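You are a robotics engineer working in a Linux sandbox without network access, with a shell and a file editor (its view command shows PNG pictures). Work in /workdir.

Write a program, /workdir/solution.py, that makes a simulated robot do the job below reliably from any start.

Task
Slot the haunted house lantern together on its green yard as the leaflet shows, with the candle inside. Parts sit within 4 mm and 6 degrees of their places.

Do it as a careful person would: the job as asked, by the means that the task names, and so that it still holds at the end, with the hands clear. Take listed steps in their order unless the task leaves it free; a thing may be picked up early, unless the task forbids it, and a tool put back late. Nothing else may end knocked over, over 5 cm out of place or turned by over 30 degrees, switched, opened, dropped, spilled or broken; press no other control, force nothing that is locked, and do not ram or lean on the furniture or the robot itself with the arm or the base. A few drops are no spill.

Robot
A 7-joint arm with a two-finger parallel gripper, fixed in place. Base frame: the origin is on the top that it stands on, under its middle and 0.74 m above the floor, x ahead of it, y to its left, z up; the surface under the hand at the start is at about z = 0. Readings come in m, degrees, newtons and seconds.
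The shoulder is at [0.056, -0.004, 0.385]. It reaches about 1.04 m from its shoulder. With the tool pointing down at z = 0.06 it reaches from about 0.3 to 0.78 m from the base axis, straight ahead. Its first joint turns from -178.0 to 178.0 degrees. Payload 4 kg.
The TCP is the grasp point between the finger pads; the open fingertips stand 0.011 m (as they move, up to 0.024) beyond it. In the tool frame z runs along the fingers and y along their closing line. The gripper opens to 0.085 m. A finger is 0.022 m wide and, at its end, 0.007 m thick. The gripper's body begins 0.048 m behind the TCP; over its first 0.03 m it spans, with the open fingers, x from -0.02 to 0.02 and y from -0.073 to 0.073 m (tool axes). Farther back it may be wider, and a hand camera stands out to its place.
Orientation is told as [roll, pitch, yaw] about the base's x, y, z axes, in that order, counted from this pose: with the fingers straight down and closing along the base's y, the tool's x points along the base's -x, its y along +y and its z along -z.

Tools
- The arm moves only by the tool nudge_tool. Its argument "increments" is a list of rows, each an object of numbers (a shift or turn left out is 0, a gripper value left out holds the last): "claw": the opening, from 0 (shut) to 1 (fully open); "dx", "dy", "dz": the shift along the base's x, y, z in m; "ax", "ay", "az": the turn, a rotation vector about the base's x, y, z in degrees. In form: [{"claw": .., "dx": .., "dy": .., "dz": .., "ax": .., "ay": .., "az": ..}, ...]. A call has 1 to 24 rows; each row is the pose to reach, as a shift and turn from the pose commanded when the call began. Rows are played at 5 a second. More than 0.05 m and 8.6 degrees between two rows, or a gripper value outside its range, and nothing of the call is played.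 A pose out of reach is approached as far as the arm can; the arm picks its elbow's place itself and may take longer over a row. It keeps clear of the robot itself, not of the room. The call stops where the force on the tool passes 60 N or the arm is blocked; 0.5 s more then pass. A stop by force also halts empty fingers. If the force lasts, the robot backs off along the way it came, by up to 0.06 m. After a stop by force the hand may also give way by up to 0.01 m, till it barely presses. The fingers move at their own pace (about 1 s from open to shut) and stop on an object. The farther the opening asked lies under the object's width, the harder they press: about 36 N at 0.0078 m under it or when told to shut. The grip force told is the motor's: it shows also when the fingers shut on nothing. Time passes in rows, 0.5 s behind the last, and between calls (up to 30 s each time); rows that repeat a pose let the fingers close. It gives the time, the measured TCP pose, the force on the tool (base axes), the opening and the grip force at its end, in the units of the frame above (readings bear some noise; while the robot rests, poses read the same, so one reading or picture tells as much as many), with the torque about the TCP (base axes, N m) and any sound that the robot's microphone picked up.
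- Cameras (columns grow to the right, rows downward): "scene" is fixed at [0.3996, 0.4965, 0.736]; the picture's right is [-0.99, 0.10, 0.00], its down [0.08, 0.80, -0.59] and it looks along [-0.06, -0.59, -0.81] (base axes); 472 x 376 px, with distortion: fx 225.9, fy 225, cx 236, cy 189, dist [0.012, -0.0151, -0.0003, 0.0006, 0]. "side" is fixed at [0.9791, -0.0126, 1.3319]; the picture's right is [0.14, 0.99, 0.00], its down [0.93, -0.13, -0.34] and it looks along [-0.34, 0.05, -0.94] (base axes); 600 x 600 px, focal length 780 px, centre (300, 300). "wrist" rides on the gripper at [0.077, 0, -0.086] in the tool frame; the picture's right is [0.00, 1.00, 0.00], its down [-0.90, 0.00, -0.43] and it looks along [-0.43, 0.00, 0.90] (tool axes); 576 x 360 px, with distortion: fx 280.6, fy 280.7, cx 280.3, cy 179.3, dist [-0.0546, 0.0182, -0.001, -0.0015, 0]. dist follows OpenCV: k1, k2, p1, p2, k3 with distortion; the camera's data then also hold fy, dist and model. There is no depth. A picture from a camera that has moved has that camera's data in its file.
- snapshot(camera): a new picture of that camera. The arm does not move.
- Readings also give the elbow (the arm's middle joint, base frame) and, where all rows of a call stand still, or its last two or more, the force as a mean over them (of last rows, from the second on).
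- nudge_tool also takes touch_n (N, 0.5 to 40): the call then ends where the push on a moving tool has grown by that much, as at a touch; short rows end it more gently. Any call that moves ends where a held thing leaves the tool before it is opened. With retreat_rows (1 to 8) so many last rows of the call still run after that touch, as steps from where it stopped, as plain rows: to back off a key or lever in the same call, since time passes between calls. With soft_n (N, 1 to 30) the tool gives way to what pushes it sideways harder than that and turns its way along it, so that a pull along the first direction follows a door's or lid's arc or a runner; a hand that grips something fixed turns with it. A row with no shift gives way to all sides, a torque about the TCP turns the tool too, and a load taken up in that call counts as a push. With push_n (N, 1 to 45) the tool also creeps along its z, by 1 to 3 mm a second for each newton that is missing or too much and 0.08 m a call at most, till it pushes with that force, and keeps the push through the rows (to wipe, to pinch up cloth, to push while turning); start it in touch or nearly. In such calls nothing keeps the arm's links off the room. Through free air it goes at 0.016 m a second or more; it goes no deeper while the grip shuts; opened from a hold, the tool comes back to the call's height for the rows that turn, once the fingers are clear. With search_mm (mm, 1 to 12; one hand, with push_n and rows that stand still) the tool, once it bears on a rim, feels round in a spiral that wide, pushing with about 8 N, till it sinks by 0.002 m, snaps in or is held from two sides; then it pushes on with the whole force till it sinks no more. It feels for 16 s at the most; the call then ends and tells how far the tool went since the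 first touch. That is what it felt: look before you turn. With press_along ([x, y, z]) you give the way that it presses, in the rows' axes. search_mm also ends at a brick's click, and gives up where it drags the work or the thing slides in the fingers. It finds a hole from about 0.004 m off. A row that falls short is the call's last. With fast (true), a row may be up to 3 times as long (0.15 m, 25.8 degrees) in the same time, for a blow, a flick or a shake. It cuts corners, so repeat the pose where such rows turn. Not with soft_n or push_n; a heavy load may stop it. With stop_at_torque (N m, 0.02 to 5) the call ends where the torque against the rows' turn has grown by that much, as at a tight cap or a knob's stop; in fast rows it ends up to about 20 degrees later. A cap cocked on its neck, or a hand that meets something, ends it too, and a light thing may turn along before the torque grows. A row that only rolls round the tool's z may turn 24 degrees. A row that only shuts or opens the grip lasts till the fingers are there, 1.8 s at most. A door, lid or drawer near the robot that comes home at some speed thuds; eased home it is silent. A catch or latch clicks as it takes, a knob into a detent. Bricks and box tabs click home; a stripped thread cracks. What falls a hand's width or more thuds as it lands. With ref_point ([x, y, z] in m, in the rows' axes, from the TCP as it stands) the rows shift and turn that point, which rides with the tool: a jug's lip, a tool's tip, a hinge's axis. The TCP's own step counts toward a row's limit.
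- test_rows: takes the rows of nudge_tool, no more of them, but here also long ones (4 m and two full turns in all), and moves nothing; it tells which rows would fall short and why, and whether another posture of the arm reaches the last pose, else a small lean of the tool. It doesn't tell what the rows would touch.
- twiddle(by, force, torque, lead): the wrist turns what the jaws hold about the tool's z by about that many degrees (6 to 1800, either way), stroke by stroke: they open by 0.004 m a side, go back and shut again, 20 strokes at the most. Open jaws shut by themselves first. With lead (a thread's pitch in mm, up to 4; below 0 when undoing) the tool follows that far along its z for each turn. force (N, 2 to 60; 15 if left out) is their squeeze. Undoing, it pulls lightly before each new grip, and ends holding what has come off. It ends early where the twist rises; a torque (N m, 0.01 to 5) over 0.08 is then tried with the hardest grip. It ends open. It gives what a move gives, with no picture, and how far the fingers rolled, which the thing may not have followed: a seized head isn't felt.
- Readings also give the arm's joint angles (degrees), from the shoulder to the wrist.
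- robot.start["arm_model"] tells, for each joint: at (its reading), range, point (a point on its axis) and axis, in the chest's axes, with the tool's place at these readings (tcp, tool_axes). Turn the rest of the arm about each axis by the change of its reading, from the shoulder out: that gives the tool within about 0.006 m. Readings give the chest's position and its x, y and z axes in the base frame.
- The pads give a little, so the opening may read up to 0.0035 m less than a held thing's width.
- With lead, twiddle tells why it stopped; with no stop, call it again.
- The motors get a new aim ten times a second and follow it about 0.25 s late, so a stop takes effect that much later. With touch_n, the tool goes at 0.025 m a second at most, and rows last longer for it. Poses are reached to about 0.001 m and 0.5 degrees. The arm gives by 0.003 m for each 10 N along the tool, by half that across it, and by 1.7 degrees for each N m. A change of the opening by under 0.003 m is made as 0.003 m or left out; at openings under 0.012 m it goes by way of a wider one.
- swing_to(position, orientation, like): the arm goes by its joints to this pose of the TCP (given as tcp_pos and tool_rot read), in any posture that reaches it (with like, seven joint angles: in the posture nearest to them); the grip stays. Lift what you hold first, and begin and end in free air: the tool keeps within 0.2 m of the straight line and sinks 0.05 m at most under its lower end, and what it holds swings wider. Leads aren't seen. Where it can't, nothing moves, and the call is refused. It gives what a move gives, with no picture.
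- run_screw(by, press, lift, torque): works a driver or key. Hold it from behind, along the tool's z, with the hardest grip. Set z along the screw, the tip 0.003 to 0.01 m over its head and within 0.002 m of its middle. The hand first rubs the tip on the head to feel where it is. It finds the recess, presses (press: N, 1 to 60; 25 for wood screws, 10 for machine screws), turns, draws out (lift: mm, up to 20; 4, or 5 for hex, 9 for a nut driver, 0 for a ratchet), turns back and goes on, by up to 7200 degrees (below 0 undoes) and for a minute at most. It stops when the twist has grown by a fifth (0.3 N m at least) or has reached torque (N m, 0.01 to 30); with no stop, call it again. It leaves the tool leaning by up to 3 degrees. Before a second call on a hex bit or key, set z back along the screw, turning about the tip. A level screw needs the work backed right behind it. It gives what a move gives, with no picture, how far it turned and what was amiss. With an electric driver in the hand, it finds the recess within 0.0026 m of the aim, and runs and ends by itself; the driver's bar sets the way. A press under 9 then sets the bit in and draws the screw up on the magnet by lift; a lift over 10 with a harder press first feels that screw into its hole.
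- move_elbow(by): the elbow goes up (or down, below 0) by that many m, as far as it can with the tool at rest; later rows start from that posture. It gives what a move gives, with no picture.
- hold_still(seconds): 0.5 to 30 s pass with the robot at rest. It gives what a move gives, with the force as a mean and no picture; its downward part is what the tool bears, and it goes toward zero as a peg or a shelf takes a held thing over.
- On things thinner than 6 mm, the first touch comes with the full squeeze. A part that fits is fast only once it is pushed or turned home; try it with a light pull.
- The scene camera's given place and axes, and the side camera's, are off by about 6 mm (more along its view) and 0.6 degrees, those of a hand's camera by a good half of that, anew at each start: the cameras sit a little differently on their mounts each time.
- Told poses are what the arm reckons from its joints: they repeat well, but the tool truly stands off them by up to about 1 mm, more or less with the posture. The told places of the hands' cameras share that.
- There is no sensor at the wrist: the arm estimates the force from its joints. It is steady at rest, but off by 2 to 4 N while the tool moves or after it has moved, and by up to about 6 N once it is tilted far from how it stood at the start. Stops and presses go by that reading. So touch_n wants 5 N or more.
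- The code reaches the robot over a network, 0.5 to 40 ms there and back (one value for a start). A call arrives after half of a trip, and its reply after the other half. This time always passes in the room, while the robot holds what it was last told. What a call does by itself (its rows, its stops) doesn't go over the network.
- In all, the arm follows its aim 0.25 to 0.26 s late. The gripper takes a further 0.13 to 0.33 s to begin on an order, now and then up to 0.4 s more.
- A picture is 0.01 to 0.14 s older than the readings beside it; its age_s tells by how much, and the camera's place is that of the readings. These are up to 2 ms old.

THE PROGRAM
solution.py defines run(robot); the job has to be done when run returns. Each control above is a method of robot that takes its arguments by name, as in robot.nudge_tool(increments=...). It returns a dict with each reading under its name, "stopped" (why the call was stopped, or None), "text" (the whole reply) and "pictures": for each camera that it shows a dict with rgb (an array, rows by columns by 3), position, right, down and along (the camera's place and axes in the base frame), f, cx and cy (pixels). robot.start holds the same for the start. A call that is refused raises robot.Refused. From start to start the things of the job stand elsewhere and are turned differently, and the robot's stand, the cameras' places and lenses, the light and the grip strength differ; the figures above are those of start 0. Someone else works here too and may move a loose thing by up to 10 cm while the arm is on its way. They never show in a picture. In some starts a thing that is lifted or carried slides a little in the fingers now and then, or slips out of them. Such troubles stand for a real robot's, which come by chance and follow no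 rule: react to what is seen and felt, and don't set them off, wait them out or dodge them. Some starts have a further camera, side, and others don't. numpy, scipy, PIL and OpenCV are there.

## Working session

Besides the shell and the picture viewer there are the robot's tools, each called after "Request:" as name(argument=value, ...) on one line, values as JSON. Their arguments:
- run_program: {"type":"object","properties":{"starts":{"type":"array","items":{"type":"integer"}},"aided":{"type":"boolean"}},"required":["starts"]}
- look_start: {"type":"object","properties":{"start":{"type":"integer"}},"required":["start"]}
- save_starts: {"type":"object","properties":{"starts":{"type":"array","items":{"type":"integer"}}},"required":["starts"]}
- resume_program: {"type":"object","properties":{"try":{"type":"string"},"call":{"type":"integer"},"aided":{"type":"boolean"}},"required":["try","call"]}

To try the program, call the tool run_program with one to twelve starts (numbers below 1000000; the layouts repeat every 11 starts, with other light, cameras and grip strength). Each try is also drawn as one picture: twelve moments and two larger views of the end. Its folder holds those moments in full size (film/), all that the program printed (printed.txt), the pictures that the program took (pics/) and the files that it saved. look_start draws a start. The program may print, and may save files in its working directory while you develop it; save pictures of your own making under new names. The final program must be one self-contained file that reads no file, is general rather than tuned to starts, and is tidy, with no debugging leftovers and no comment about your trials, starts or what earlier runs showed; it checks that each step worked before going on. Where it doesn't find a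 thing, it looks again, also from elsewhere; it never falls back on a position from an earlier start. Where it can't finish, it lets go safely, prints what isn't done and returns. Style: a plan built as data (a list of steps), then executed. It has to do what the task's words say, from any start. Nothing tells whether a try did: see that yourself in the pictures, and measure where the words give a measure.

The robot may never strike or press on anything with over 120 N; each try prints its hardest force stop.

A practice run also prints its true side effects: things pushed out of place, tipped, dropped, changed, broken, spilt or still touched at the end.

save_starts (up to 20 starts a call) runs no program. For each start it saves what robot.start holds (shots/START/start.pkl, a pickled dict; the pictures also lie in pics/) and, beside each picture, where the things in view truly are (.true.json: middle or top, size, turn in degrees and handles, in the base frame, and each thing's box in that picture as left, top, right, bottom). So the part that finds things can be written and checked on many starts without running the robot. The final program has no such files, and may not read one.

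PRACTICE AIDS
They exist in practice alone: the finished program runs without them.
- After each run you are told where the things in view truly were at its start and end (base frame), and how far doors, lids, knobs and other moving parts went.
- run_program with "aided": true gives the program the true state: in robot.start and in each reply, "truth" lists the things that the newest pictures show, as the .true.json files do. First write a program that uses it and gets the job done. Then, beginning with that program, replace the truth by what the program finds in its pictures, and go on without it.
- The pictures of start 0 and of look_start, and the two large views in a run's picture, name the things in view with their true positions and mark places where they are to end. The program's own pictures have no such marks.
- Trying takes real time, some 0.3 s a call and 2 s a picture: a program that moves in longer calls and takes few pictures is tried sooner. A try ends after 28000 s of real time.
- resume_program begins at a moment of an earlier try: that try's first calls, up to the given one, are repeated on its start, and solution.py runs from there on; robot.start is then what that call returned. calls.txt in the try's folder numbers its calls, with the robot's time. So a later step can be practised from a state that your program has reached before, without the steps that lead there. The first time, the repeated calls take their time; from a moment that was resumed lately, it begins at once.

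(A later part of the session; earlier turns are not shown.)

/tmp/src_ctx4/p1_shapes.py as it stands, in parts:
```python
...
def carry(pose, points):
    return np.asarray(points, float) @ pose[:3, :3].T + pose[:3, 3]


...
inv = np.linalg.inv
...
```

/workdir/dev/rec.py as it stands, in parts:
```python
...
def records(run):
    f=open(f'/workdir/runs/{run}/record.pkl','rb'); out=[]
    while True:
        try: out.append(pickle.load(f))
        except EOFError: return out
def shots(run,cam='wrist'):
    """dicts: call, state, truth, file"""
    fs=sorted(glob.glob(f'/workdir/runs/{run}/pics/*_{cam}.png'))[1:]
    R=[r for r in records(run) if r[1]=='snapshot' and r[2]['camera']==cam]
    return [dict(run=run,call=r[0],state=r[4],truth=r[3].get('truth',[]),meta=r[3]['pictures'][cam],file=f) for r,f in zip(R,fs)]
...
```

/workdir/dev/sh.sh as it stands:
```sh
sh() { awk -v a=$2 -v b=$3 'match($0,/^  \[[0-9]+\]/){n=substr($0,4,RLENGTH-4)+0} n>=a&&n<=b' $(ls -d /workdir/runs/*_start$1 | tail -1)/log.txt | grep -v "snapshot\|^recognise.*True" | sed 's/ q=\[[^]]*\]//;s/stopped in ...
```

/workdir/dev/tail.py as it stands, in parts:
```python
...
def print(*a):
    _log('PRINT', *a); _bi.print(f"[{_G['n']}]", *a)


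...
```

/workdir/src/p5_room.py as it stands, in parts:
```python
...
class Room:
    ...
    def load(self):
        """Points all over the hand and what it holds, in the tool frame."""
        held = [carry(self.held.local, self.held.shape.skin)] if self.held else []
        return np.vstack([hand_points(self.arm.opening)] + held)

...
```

View /workdir/v/d3.png

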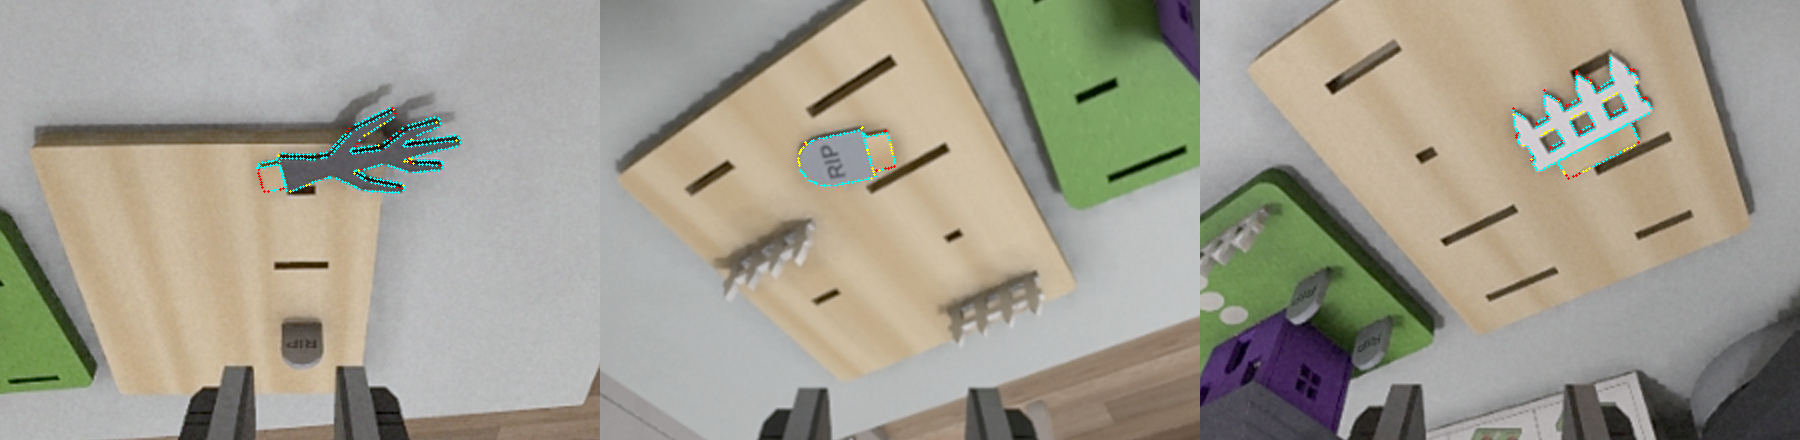

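```bash
cd /workdir; grep -c "hardest press" runs/012_*/log.txt runs/01[01]_*/log.txt | grep -v ":0"; awk 'match($0,/^  \[[0-9]+\]/){n=substr($0,4,RLENGTH-4)+0} n>=197&&n<=245' runs/012_start3/log.txt | grep -v "snapshot\|^recog" | sed 's/the force on the tool changed by.*lies on the r[a-z]*/touch/;s/hardest press of base, trunk or arm so far/HP/;s/stopped in row/row/;s/  */ /g;s/ t=[0-9]*//;s/; the commanded pose is now the measured one//' | cut -c1-230
```

```text
runs/012_start3/log.txt:101
 [197] nudge 20 p=[657.9 242.4 167.8] r=[0.6, -5.0, -131.8] F=[-0.6, 0.3, -0.4] w=68.0 q=[ 17 64 -18 47 19 76 17] 
 [198] nudge 9 p=[708.1 236.6 113. ] r=[0.8, -0.1, -170.9] F=[0.8, -1.0, -0.1] w=68.0 q=[ 17 70 -11 40 12 71 -16] 
 [199] nudge 17 {'touch_n': 9} p=[707.8 236.2 40.2] r=[0.8, 0.0, -170.9] F=[0.9, -0.1, 2.9] w=68.0 q=[ 17 76 -10 40 12 64 -16] 
 [200] nudge 1 p=[708.1 236.3 41. ] r=[0.4, 0.2, -170.9] F=[0.7, 0.2, 3.3] w=58.0 q=[ 17 76 -10 40 12 64 -16] 
 [201] nudge 5 p=[707.6 235.8 63.9] r=[0.4, 0.1, -170.9] F=[-0.6, -1.2, -1.2] w=58.0 q=[ 17 74 -10 41 11 66 -16] 
 [202] nudge 20 p=[661.2 274.4 285.7] r=[-2.7, 67.0, 147.5] F=[-3.4, 0.9, -3.1] w=58.0 q=[ 82 69 64 87 17 32 -97] STOP row 18: the arm was blocked (forearm on something outside); the commanded pose is now the measured the forearm 
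PRINT Step 8, tree: the arm was stopped on its way.
 [203] nudge 5 {'touch_n': 15} p=[660.7 274.3 325.7] r=[-2.9, 67.2, 147.1] F=[-1.7, 0.3, -3.4] w=58.0 q=[ 82 65 66 86 18 34 -94] the forearm leant on something, up to 23 N / HP: 42 N / stops so far: 1
== tree held [ 0. 18. 73. -69. 69. 69.] w=58 seat fittings board [59.7 96. 0. -0. ] final=False cpu=0.2
 [204] nudge 6 p=[661.4 273.4 329.1] r=[-5.5, 69.2, 142.7] F=[-3.2, 1.0, -4.4] w=58.0 q=[ 82 67 67 84 17 36 -96] STOP row 3: the arm was blocked (forearm on something outside); the commanded pose is now the measured o the forearm 
 [205] nudge 5 {'touch_n': 15} p=[661.3 273.5 369.9] r=[-5.6, 69.4, 142.7] F=[-1.8, -0.3, -3.1] w=58.0 q=[ 83 63 68 83 18 39 -93] the forearm leant on something, up to 16 N / HP: 42 N / stops so far: 2
== tree held [ 0. 18. 73. -69. 69. 69.] w=58 seat fittings board [60. 75. 15. 10.6] final=False cpu=2.4
 [206] nudge 5 p=[664.1 268.8 375. ] r=[-10.9, 71.7, 136.8] F=[-2.3, 0.5, -2.0] w=58.0 q=[ 83 65 70 84 18 38 -96] STOP row 2: the arm was blocked (forearm on something outside); the commanded pose is now the measured o the forearm
 [207] nudge 20 {'touch_n': 7.0} p=[668.9 261.8 341.5] r=[-13.8, 70.9, 133.4] F=[-2.5, -0.2, 0.5] w=58.0 q=[ 82 68 69 85 17 36 -98] STOP row 18: the arm was blocked (forearm on something outside); the commanded pose is now the mea
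 [208] nudge 1 p=[668.6 262.3 341.1] r=[-13.7, 70.8, 133.5] F=[-2.2, -0.2, 0.2] w=68.4 q=[ 82 68 69 85 17 36 -98] the forearm leant on something, up to 9 N / heard: thud / HP: 64 N / stops so far: 4
 [209] nudge 6 p=[665.6 252.8 344.2] r=[-13.1, 71.2, 132.7] F=[-2.5, 0.6, -1.4] w=68.4 q=[ 82 68 70 85 17 36 -98] STOP row 3: the arm was blocked (forearm on something outside); the commanded pose is now the measured o the forearm
 [210] nudge 20 p=[666.1 166.1 302.6] r=[-0.6, -10.4, 91.2] F=[0.5, -1.6, 0.5] w=68.4 q=[ 24 49 35 56 -36 82 -83] the forearm leant on something, up to 15 N / HP: 69 N / stops so far: 5
 [211] nudge 4 p=[666.8 154.9 294.8] r=[0.0, -19.9, 85.4] F=[0.8, 0.1, 1.7] w=68.4 q=[ 20 48 33 63 -45 79 -80] HP: 69 N / stops so far: 5
 [213] nudge 20 p=[585.9 203.6 410.1] r=[-0.2, -15.3, -178.5] F=[1.0, -1.1, 1.3] w=68.4 q=[ 17 53 -7 24 0 117 -20] HP: 69 N / stops so far: 5
 [214] nudge 20 p=[644. 307.1 343.8] r=[0.1, -10.2, -67.7] F=[0.0, -1.1, 0.3] w=68.4 q=[31 58 -6 26 15 99 80] HP: 69 N / stops so far: 5
 [215] nudge 2 p=[652.5 314.3 309. ] r=[0.0, -10.2, -64.9] F=[-0.3, -1.5, -0.5] w=68.4 q=[31 59 -6 28 15 94 82] HP: 69 N / stops so far: 5
 [217] nudge 13 p=[571.3 269.2 295.4] r=[-0.3, -20.0, -5.0] F=[1.1, -0.3, -0.5] w=68.4 q=[ 23 33 -18 88 31 49 120] HP: 69 N / stops so far: 5
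make_out tree True [660.3 259.9 23.1 50.8 -91.9 -91.5] [0.86 0.8 0.87] TRUE-est [-0.1 -0.2 0.4] yaw -88.2 tilt 90/90 cpu=40.7
find tree [660.3 259.91 23.13 -81.67 -45.11 45.93] TRUE-est [0.1 0.2 0.4] yaw -88.2 tilt 90/90 cpu=42.1
== tree grip [ -0. -24. 29. 58. 58. -76.] w=16 seat yard [ 92. 40. 0. 180.] final=True cpu=1.9
 [219] nudge 1 p=[571.4 269.4 295.6] r=[-0.3, -20.0, -4.7] F=[0.5, -0.3, -1.3] w=25.6 q=[ 23 33 -18 88 31 49 120] HP: 69 N / stops so far: 5
 [220] nudge 10 p=[620.2 285.4 152.8] r=[-0.5, -14.8, -31.5] F=[0.1, -0.2, 0.0] w=25.6 q=[30 54 -8 72 26 52 99] HP: 69 N / stops so far: 5
 [221] nudge 9 {'touch_n': 12} p=[620.3 286.4 117.7] r=[-0.5, -14.8, -31.5] F=[0.4, -1.5, 0.7] w=25.6 q=[30 57 -7 73 27 48 97] HP: 69 N / stops so far: 5
 [222] nudge 17 {'touch_n': 9} p=[636.6 275.5 46.7] r=[-0.5, -14.8, -31.5] F=[-0.6, 1.0, 1.1] w=25.6 q=[29 65 -6 70 29 42 96] HP: 69 N / stops so far: 5
 [223] nudge 1 p=[637. 276.1 48.1] r=[-0.4, -14.9, -31.5] F=[0.3, 0.8, 2.7] w=15.6 q=[29 64 -6 70 29 42 96] HP: 69 N / stops so far: 5
 [224] nudge 5 p=[636. 275.1 70.1] r=[-0.5, -14.8, -31.5] F=[-0.7, -0.5, -1.5] w=15.6 q=[28 62 -7 71 28 44 97] HP: 69 N / stops so far: 5
 [225] nudge 20 p=[562.8 179.6 140.5] r=[-0.6, 28.8, -123.6] F=[0.8, -0.1, 0.8] w=15.6 q=[-11 47 -27 110 -21 9 72] HP: 69 N / stops so far: 5
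 [226] nudge 20 p=[484.7 76.3 290.5] r=[-0.5, 75.0, 139.3] F=[-0.8, 1.1, -1.3] w=15.6 q=[ 30 51 -32 128 -91 -100 5] HP: 69 N / stops so far: 5
 [227] nudge 18 {'touch_n': 12} p=[486.6 78.9 217.6] r=[-6.3, 74.9, 133.8] F=[-3.1, -0.4, -2.6] w=15.6 q=[ 34 62 -27 126 -88 -99 -6] STOP row 18: the arm was blocked (hand on something outside) the wrist leant on something, up to 
PRINT Step 8, tree: the arm was stopped on its way.
 [228] nudge 5 {'touch_n': 15} p=[486.3 78.7 256.6] r=[-5.7, 74.9, 134.4] F=[-1.8, -0.3, -2.4] w=15.6 q=[ 33 56 -29 127 -90 -99 -1] the wrist leant on something, up to 6 N / HP: 69 N / stops so far: 6
== tree held [ -0. -25. 28. 58. 58. -76.] w=16 seat fittings board [ 59.7 30. 0. 180. ] final=False cpu=0.2
 [229] nudge 11 p=[685.4 253.3 280. ] r=[1.4, 75.1, 139.7] F=[-2.6, -0.6, -2.1] w=15.6 q=[ 36 66 -25 69 -83 -95 48] HP: 69 N / stops so far: 6
 [230] nudge 20 {'touch_n': 12} p=[685.4 253.5 180. ] r=[1.7, 75.1, 139.7] F=[-2.5, 0.3, -0.8] w=15.6 q=[ 37 77 -24 65 -81 -93 41] HP: 69 N / stops so far: 6
 [231] nudge 20 {'touch_n': 12} p=[685. 253.8 80.8] r=[1.8, 75.1, 139.9] F=[-3.1, -1.0, -1.2] w=15.6 q=[ 39 89 -22 57 -80 -91 38] HP: 69 N / stops so far: 6
 [232] nudge 1 {'touch_n': 12} p=[685.1 253.7 80.9] r=[1.7, 75.1, 139.8] F=[-3.1, -1.0, -1.1] w=15.6 q=[ 39 88 -22 57 -80 -91 38] HP: 69 N / stops so far: 6
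held tree [ 2.9 0.4 0.9 -0.1 0. -0. ] TRUE-est [-0.4 -0.3 -0.1] yaw -0.0 tilt 1/0
 [234] nudge 4 {'touch_n': 7.0} p=[686.2 253.8 72.8] r=[-0.1, 74.9, 138.1] F=[-2.2, 0.3, -1.2] w=15.6 q=[ 39 89 -22 56 -80 -90 37] HP: 69 N / stops so far: 6
held tree [ 3.1 0.3 0.8 -0.4 0.2 0. ] TRUE-est [-0.5 -0.3 -0.2] yaw 0.2 tilt 0/0
 [236] nudge 6 {'touch_n': 7.0} p=[686.1 253.1 63.8] r=[0.0, 74.8, 138.6] F=[-2.3, 0.4, -1.7] w=15.6 q=[ 39 90 -21 56 -79 -90 37] the forearm leant on something, up to 7 N / HP: 69 N / stops so far: 6
 [237] nudge 20 {'touch_n': 7.0} p=[687.2 254.7 45. ] r=[-0.3, 75.0, 138.4] F=[-2.1, 1.1, 0.8] w=15.6 q=[ 40 93 -21 53 -79 -89 37] STOP row 20: touch the forearm leant on something, up to 9 N / HP: 69 N / stops so far: 6
 [238] nudge 20 {'touch_n': 7.0} p=[686.5 253.4 45. ] r=[0.2, 75.0, 138.5] F=[-2.9, 0.1, 0.4] w=15.6 q=[ 40 93 -21 52 -79 -89 37] STOP row 6: touch HP: 69 N / stops so far: 6
press tree -0.9
 [239] nudge 1 p=[686.3 253.4 44.7] r=[1.2, 74.6, 139.8] F=[-2.6, 0.1, -1.1] w=26.4 q=[ 40 93 -21 53 -79 -89 37] the forearm leant on something, up to 5 N / HP: 69 N / stops so far: 6
 [240] nudge 6 p=[646.4 292.2 65.6] r=[-1.9, 74.7, 136.5] F=[-1.5, -0.2, -1.8] w=26.4 q=[ 44 91 -23 54 -82 -94 36] the forearm leant on something, up to 23 N / HP: 69 N / stops so far: 6
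 [241] nudge 20 p=[692.5 244.2 201. ] r=[-0.3, 0.9, 138.6] F=[-0.1, -0.7, 0.3] w=26.4 q=[ 7 71 -59 41 -125 -85 97] the forearm leant on something, up to 20 N / HP: 69 N / stops so far: 6
 [242] nudge 3 p=[700.1 235.6 200.3] r=[0.0, -10.3, 138.6] F=[0.2, -1.5, -0.2] w=26.4 q=[ 8 77 -63 22 -130 -96 110] HP: 69 N / stops so far: 6
measure tree True [ 59.73 30.03 -2.35 0.23 -0.09 -179.94] back=0.81 TRUE-est [-0.2 -0.3 1.2] yaw -0.3 tilt 0/0
find tree [ 705.26 236.7 17.59 0.19 0.01 -131.68] TRUE-est [-0.2 -0.3 1.2] yaw -0.3 tilt 0/0 cpu=0.7
sits tree True
== tree grip [ 1. -0. 90. 16. -0. 179.] w=6.0 seat yard [92. 40. 0. -0.] final=True cpu=0.4
 [244] nudge 1 p=[700.3 235.5 200.6] r=[0.0, -10.2, 138.6] F=[0.3, -1.5, -0.2] w=34.4 q=[ 8 77 -63 22 -130 -96 110] HP: 69 N / stops so far: 6
 [245] nudge 18 p=[696. 226.2 181.4] r=[-0.2, -10.1, 48.3] F=[0.9, -0.9, 0.5] w=34.4 q=[ -2 64 -50 60 -135 -64 6] HP: 69 N / stops so far: 6
```

```bash
cd /workdir; source dev/sh.sh; sh 2 164 200 150 | grep -v "^recog"; python3 - <<'E'
import re,glob,numpy as np
for f in sorted(glob.glob('/workdir/runs/01[02]_*/log.txt')):
    Q=np.array([list(map(int,m.split())) for m in re.findall(r'q=\[(.*?)\]',open(f).read())])[3:]
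    print(f[14:26],'q3',Q[:,2].min(),Q[:,2].max(),'q5',Q[:,4].min(),Q[:,4].max(),'q6',Q[:,5].min(),Q[:,5].max(),'q7',Q[:,6].min(),Q[:,6].max())
import pickle
m=pickle.load(open('/workdir/shots/0/start.pkl','rb'))['arm_model']; print(m['range'])
E
```

```text
sight tree True back=0.67 TRUE-est [ 1.5 0.2 -0.2] yaw -0.3 tilt 0/0
 [165] nudge 17 {'touch_n': 9} t=343 p=[317.8 668.1 109.2] r=[-0.1, 30.2, -97.0] F=[-0.7, -1.0, 1.8] w=33.9 
 [166] nudge 1 t=345 p=[317.8 668.1 109.2] r=[-0.1, 30.2, -97.0] F=[-0.8, -0.9, 1.8] w=5.9 
 [167] nudge 5 t=346 p=[317.8 668. 132.1] r=[-0.1, 30.2, -97.0] F=[-0.7, 0.6, 0.4] w=5.9 
 [168] nudge 8 t=349 p=[329.6 610.9 161.2] r=[-0.2, 30.0, -137.0] F=[-0.9, -0.3, 1.5] w=14.0 
 [169] nudge 1 t=350 p=[329.5 611. 161.3] r=[-0.3, 30.1, -137.0] F=[-0.9, -0.3, 1.9] w=6.4 
DROP tree 5 32
PRINT Step 8, tree: the arm was stopped on its way.
 [170] nudge 5 {'touch_n': 15} t=352 p=[329.9 610.8 200.7] r=[-0.2, 30.0, -137.0] F=[-0.5, -0.8, 0.4] w=5.9 
== tree held [ -2. 0. 89. -47. 0. 174.] w=6.0 seat fittings board [59.7 96. 0. -0. ] final=False 
 [171] nudge 9 t=355 p=[318.7 670.1 146.9] r=[0.0, 30.8, -97.0] F=[-1.2, -1.1, 5.8] w=5.9 
held tree SLID [-15.7 -0.1 16. 0.1 8.3 -0. ] TRUE-est [ 0.8 0.4 -16.3] yaw 0.9 tilt 6/9
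== tree held [ 6. -0. 110. -34. 0. 177.] w=6.0 seat fittings board [75. 75. 15. -0.3] final=False 
 [173] nudge 5 t=359 p=[341. 689.6 161.7] r=[0.0, 21.8, -97.0] F=[-2.2, -0.2, 1.7] w=5.9 
held tree SLID [-15.7 -0.1 16. 0.1 8.3 -0. ] TRUE-est [ 2.4 0.4 -16. ] yaw 0.9 tilt 13/0
 [175] nudge 4 {'touch_n': 7.0} t=362 p=[342.1 690.9 161.1] r=[0.1, 22.2, -97.0] F=[-2.0, -1.2, 6.6] w=5.9 
 [176] nudge 4 {'touch_n': 7.0} t=363 p=[342.5 692.2 160.6] r=[0.1, 22.6, -97.0] F=[-1.9, 0.1, 9.6] w=5.9 
 [177] nudge 20 {'touch_n': 7.0} t=366 p=[343.5 695.4 157.7] r=[0.4, 22.9, -97.1] F=[-0.9, -0.4, 1.8] w=5.9 STOP row 10 touch
 [178] nudge 20 {'touch_n': 7.0} t=368 p=[343.8 696.7 156.9] r=[0.3, 23.0, -97.2] F=[-0.8, -0.1, 1.8] w=5.9 STOP row 9 touch
press tree 12.0
 [180] nudge 4 t=370 p=[343. 695.5 172.2] r=[0.2, 22.6, -97.2] F=[-1.0, -1.1, 0.7] w=5.9 
settled tree [-18.8 -0.4 27.8 -0. 4.1 -0. ]
 [181] nudge 5 t=372 p=[318.2 672.3 175.7] r=[0.0, 25.6, -96.7] F=[-0.5, -0.5, -0.1] w=5.9 
held tree [-18.8 -0.4 27.8 -0. 4.1 -0. ] TRUE-est [-1.8 0.4 -0.4] yaw 0.7 tilt 16/0
 [183] nudge 4 {'touch_n': 7.0} t=374 p=[318.2 672.2 169.5] r=[0.0, 25.7, -96.3] F=[-0.7, -1.7, 1.3] w=5.9 
held tree [-18.8 -0.4 27.8 -0. 4.1 -0. ] TRUE-est [-1.8 0.4 -0.2] yaw 0.3 tilt 16/0
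 [185] nudge 6 {'touch_n': 7.0} t=377 p=[318. 672.9 159.9] r=[0.0, 25.7, -96.7] F=[-0.6, -0.5, 1.2] w=5.9 
 [186] nudge 20 {'touch_n': 7.0} t=380 p=[318.4 675.4 156.4] r=[0.1, 26.4, -96.7] F=[-0.3, 0.0, 1.0] w=5.9 STOP row 12 touch
 [187] nudge 20 {'touch_n': 7.0} t=382 p=[319.2 678.2 155.2] r=[0.1, 27.1, -96.8] F=[-1.1, -1.3, 0.9] w=5.9 STOP row 9 touch
 [188] nudge 20 {'touch_n': 7.0} t=384 p=[320.1 678.8 154. ] r=[0.0, 27.3, -96.8] F=[-1.4, -0.5, 2.0] w=5.9 STOP row 8 touch
 [189] nudge 20 {'touch_n': 7.0} t=386 p=[319.8 678. 153. ] r=[-0.2, 26.9, -96.9] F=[-0.8, -1.3, 1.3] w=5.9 STOP row 8 touch
 [190] nudge 20 {'touch_n': 7.0} t=388 p=[320.1 678.2 151.5] r=[0.2, 26.5, -96.7] F=[-1.4, -1.1, 2.1] w=5.9 STOP row 8 touch
press tree 9.0
 [191] nudge 1 t=389 p=[319.5 677.9 152.3] r=[0.2, 26.5, -96.7] F=[-1.3, 0.3, 1.2] w=19.9 
 [192] nudge 6 t=391 p=[316.7 651. 205.6] r=[0.2, 26.5, -96.7] F=[-2.2, -0.1, 0.5] w=19.9 
 [193] nudge 20 t=396 p=[300. 670.1 189.6] r=[-0.1, -20.3, -6.7] F=[-0.6, 0.5, 0.2] w=19.9 
 [195] nudge 20 t=402 p=[278. 569.1 190.4] r=[0.1, -20.1, -120.2] F=[-0.9, 0.2, 0.0] w=19.9 
 [196] nudge 18 t=406 p=[332.9 660.6 189.5] r=[0.2, -20.2, 143.1] F=[-0.4, -0.3, 0.3] w=19.9 
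 [198] nudge 20 t=411 p=[271.6 529.8 189.6] r=[-0.2, -28.6, -101.5] F=[1.4, 0.9, 1.4] w=19.9 
 [199] nudge 20 t=416 p=[291.8 628.3 260.7] r=[-0.3, -37.1, 13.0] F=[-0.6, 0.6, 0.5] w=19.9 
 [200] nudge 9 t=418 p=[284.4 622.8 175.6] r=[0.0, -40.1, 53.2] F=[-1.8, -0.4, 1.2] w=19.9 
010_start15/ q3 -92 3 q5 -37 76 q6 -10 95 q7 -153 120
010_start17/ q3 -85 13 q5 -45 73 q6 1 101 q7 -153 135
010_start19/ q3 -84 11 q5 -39 71 q6 -6 103 q7 -153 134
010_start21/ q3 -105 10 q5 -17 89 q6 -6 100 q7 -145 115
010_start23/ q3 -91 27 q5 -15 74 q6 14 109 q7 -150 124
010_start25/ q3 -77 2 q5 -27 107 q6 -4 113 q7 -165 137
012_start0/l q3 -100 38 q5 -117 66 q6 -2 100 q7 -158 114
012_start1/l q3 -87 55 q5 -95 73 q6 -34 109 q7 -155 124
012_start2/l q3 -75 12 q5 -20 106 q6 2 113 q7 -114 140
012_start3/l q3 -121 70 q5 -142 61 q6 -118 117 q7 -145 176
012_start4/l q3 -98 2 q5 -24 78 q6 8 104 q7 -160 131
012_start5/l q3 -82 30 q5 -44 108 q6 -2 110 q7 -158 138
012_start6/l q3 -102 10 q5 -37 75 q6 -7 106 q7 -154 130
012_start7/l q3 -81 8 q5 -28 68 q6 7 109 q7 -122 129
[[-175.0, 175.0], [-126.0, 126.0], [-175.0, 175.0], [2.0, 145.0], [-175.0, 175.0], [-117.0, 117.0], [-175.0, 175.0]]
```

```bash
cd /workdir; cat > dev/elb.py <<'E'
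exec(open('/workdir/dev/rec.py').read())
for run in sorted(os.path.basename(p) for p in glob.glob('/workdir/runs/01[02]_*')):
    R=[r for r in records(run) if isinstance(r[3],dict) and 'elbow' in r[3]]; S=shots(run); Y=S[-1]['state']['bodies'][0][1]
    E=carry(inv(Y),1000*np.array([r[3]['elbow'] for r in R])); i=E[:,1].argmax(); j=E[:,2].argmin()
    print(run,'base',carry(inv(Y),[0,0,0]).round(),'elbow most back',E[i].round(),R[i][0],'lowest',E[j].round(),R[j][0])
E
python3 dev/elb.py; python3 -c "
import cv2,numpy as np
a=cv2.imread('/workdir/runs/012_start3/film.png'); print(a.shape); cv2.imwrite('/workdir/v/f.png',cv2.resize(a,None,fx=0.6,fy=0.6,interpolation=cv2.INTER_AREA))"
```

```text
010_start15 base [-337.  339.  -22.] elbow most back [-134.  215.  728.] 5 lowest [-35.  -8. 438.] 215
010_start17 base [-357.  388.  -22.] elbow most back [-229.  271.  768.] 2 lowest [ 57. 166. 433.] 237
010_start19 base [-313.  408.  -22.] elbow most back [-140.  244.  743.] 5 lowest [-53.  16. 459.] 37
010_start21 base [-332.  291.  -22.] elbow most back [-271.  178.  777.] 273 lowest [-15. -60. 443.] 36
010_start23 base [-380.  359.  -21.] elbow most back [ -8. 293. 624.] 169 lowest [-19.  67. 479.] 95
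010_start25 base [-282.  385.  -22.] elbow most back [-456.  311.  725.] 75 lowest [ 60.  66. 468.] 103
012_start0 base [-385.  307.  -22.] elbow most back [-12. 303. 619.] 164 lowest [ 44. 127. 453.] 222
012_start1 base [-379.  362.  -22.] elbow most back [ 38. 424. 526.] 136 lowest [-209.  -77.  414.] 124
012_start2 base [-329.  410.  -22.] elbow most back [-99. 351. 715.] 5 lowest [-34.  67. 462.] 40
012_start3 base [-283.  383.  -21.] elbow most back [ 80. 541. 538.] 206 lowest [-474.   -2.  267.] 304
012_start4 base [-334.  343.  -22.] elbow most back [-343.  387.  770.] 221 lowest [-40. -12. 432.] 36
012_start5 base [-378.  361.  -22.] elbow most back [-348.  334.  783.] 276 lowest [-291.  -89.  458.] 257
012_start6 base [-353.  392.  -22.] elbow most back [-177.  234.  744.] 5 lowest [-259.  -72.  344.] 81
012_start7 base [-337.  360.  -22.] elbow most back [-110.  292.  739.] 5 lowest [-21.  13. 458.] 37
(1000, 1280, 3)
```

View /workdir/v/f.png

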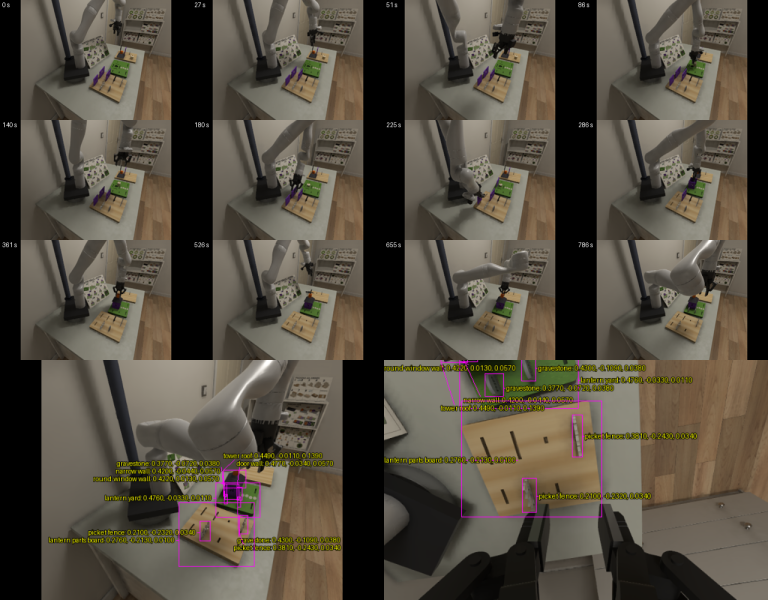

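```bash
cd /workdir; source dev/sh.sh; sh 1 107 114 170 | grep -v "^recog"; awk 'match($0,/^  \[[0-9]+\]/){n=substr($0,4,RLENGTH-4)+0} n>=122&&n<=142' runs/012_start1/log.txt | grep -v "snapshot\|^recog" | sed 's/the force on the tool changed by.*/touch/;s/stopped in row/row/;s/  */ /g;s/ t=[0-9]*//;s/F=\[[^]]*\]//' | cut -c1-150
```

```text
 [107] nudge 20 t=254 p=[670.2 114.1 111.4] r=[0.5, -45.1, 26.4] F=[-0.7, -1.4, 0.0] w=74.0 
 [108] nudge 1 t=254 p=[670.7 115.7 111.2] r=[0.4, -45.1, 26.6] F=[-1.4, -1.4, -2.0] w=74.0 
 [109] nudge 7 {'touch_n': 12} t=256 p=[670.6 115.1 82.9] r=[0.4, -45.1, 26.6] F=[1.0, -1.1, -1.3] w=74.0 
 [110] nudge 14 {'touch_n': 9} t=260 p=[708.3 134.5 44. ] r=[0.6, -44.7, 26.6] F=[0.1, -3.6, 5.7] w=74.5 
 [111] nudge 3 t=261 p=[669.9 114.8 82.8] r=[0.1, -44.8, 27.0] F=[-0.4, -0.4, -1.5] w=74.0 
 [112] nudge 9 t=264 p=[693.6 129.5 300.8] r=[0.1, -9.9, 26.9] F=[-1.2, -0.2, 1.7] w=74.0 
 [114] nudge 13 t=267 p=[735.4 53.1 286.7] r=[0.0, -20.1, 87.1] F=[-0.4, -2.2, -1.1] w=74.0 
 [122] nudge 8 p=[696.9 128.3 104.4] r=[0.4, -44.6, 27.1]  w=74.0 q=[-31 75 -58 105 -40 -32 -84] 
 [123] nudge 6 {'touch_n': 12} p=[697.1 128. 83.9] r=[0.4, -44.6, 26.7]  w=74.0 q=[-31 78 -58 104 -37 -34 -85] 
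 [124] nudge 14 {'touch_n': 9} p=[734.4 147.4 41.1] r=[0.3, -44.5, 26.7]  w=74.0 q=[-26 84 -55 94 -36 -31 -84] 
 [125] nudge 1 p=[734.4 147.2 41.1] r=[0.3, -44.5, 26.7]  w=64.5 q=[-26 84 -55 95 -36 -31 -84] 
 [126] nudge 5 p=[734.5 147.3 64. ] r=[0.3, -44.5, 26.7]  w=64.5 q=[-26 80 -55 96 -39 -30 -84] 
 [127] nudge 20 p=[648.7 56.7 103.9] r=[0.3, 20.1, 105.1]  w=64.5 q=[ 31 60 30 76 -8 48 -85] 
 [128] nudge 9 p=[616.2 21.2 99.1] r=[0.3, 45.1, 135.4]  w=64.5 q=[ 55 67 49 109 6 4 -86] 
held narrow wall [-0.2 0.5 0.1 0.3 -0.5 -0.3] TRUE-est [-0. 0.4 0.9] yaw -0.6 tilt 0/0
 [130] nudge 4 {'touch_n': 7.0} p=[614.8 21.7 93.1] r=[0.0, 45.5, 134.7]  w=64.5 q=[ 56 69 49 108 5 4 -87] 
held narrow wall [-0.2 0.4 0.1 0.2 -0.5 -0.3] TRUE-est [ 0. -0.5 0.7] yaw -0.0 tilt 0/0
 [132] nudge 5 {'touch_n': 7.0} p=[614.8 21.1 83.9] r=[0.0, 45.5, 134.7]  w=64.5 q=[ 55 70 49 108 5 3 -87] 
 [133] nudge 20 {'touch_n': 7.0} p=[615. 21.6 66.4] r=[-0.1, 45.5, 134.6]  w=64.5 q=[ 55 72 48 107 3 2 -88] STOP row 20: touch
 [134] nudge 20 {'touch_n': 7.0} p=[614.9 21.7 66.5] r=[-0.1, 45.5, 134.6]  w=64.5 q=[ 55 72 48 107 3 2 -88] STOP row 4: touch
press narrow wall 0.0
 [135] nudge 1 p=[614.9 21.6 66.4] r=[-0.1, 45.5, 134.6]  w=74.5 q=[ 55 72 48 107 3 2 -88] 
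 [136] nudge 6 p=[584.4 51.4 108.5] r=[-0.1, 45.5, 134.6]  w=74.5 q=[ 62 67 50 112 3 6 -87] 
 [137] nudge 12 p=[619.8 10.8 180.6] r=[-0.5, -9.9, 135.0]  w=74.5 q=[ -3 51 0 70 -8 66 -38] 
measure narrow wall True [ 69.62 -77.94 -0. -0.12 -0.32 179.8 ] back=0.89 TRUE-est [0.1 0.9 0.3] yaw 0.1 tilt 0/0
find narrow wall [ 627.39 8.86 21.66 -0. 0.28 -135.1 ] TRUE-est [0.1 0.9 0.3] yaw 0.1 tilt 0/0 cpu=0.9
sits narrow wall True
== narrow wall grip [-0. 0. 75. 0. -0. 0.] w=6.0 seat yard [45. 35. 0. 90.] final=True cpu=0.2
 [139] nudge 1 p=[619.6 10.9 180.3] r=[-0.5, -9.8, 135.0]  w=34.5 q=[ -3 51 0 70 -8 66 -38] 
 [140] nudge 18 p=[627.9 8.7 156.5] r=[0.1, -0.1, -135.1]  w=34.5 q=[ -9 51 -19 78 18 54 31] 
sight narrow wall True back=1.00 TRUE-est [0.2 0.7 0.3] yaw -0.1 tilt 0/0
 [142] nudge 14 {'touch_n': 9} p=[627.9 8.1 96.3] r=[0.1, -0.1, -135.1]  w=34.5 q=[ -8 56 -17 79 20 47 30] 
```

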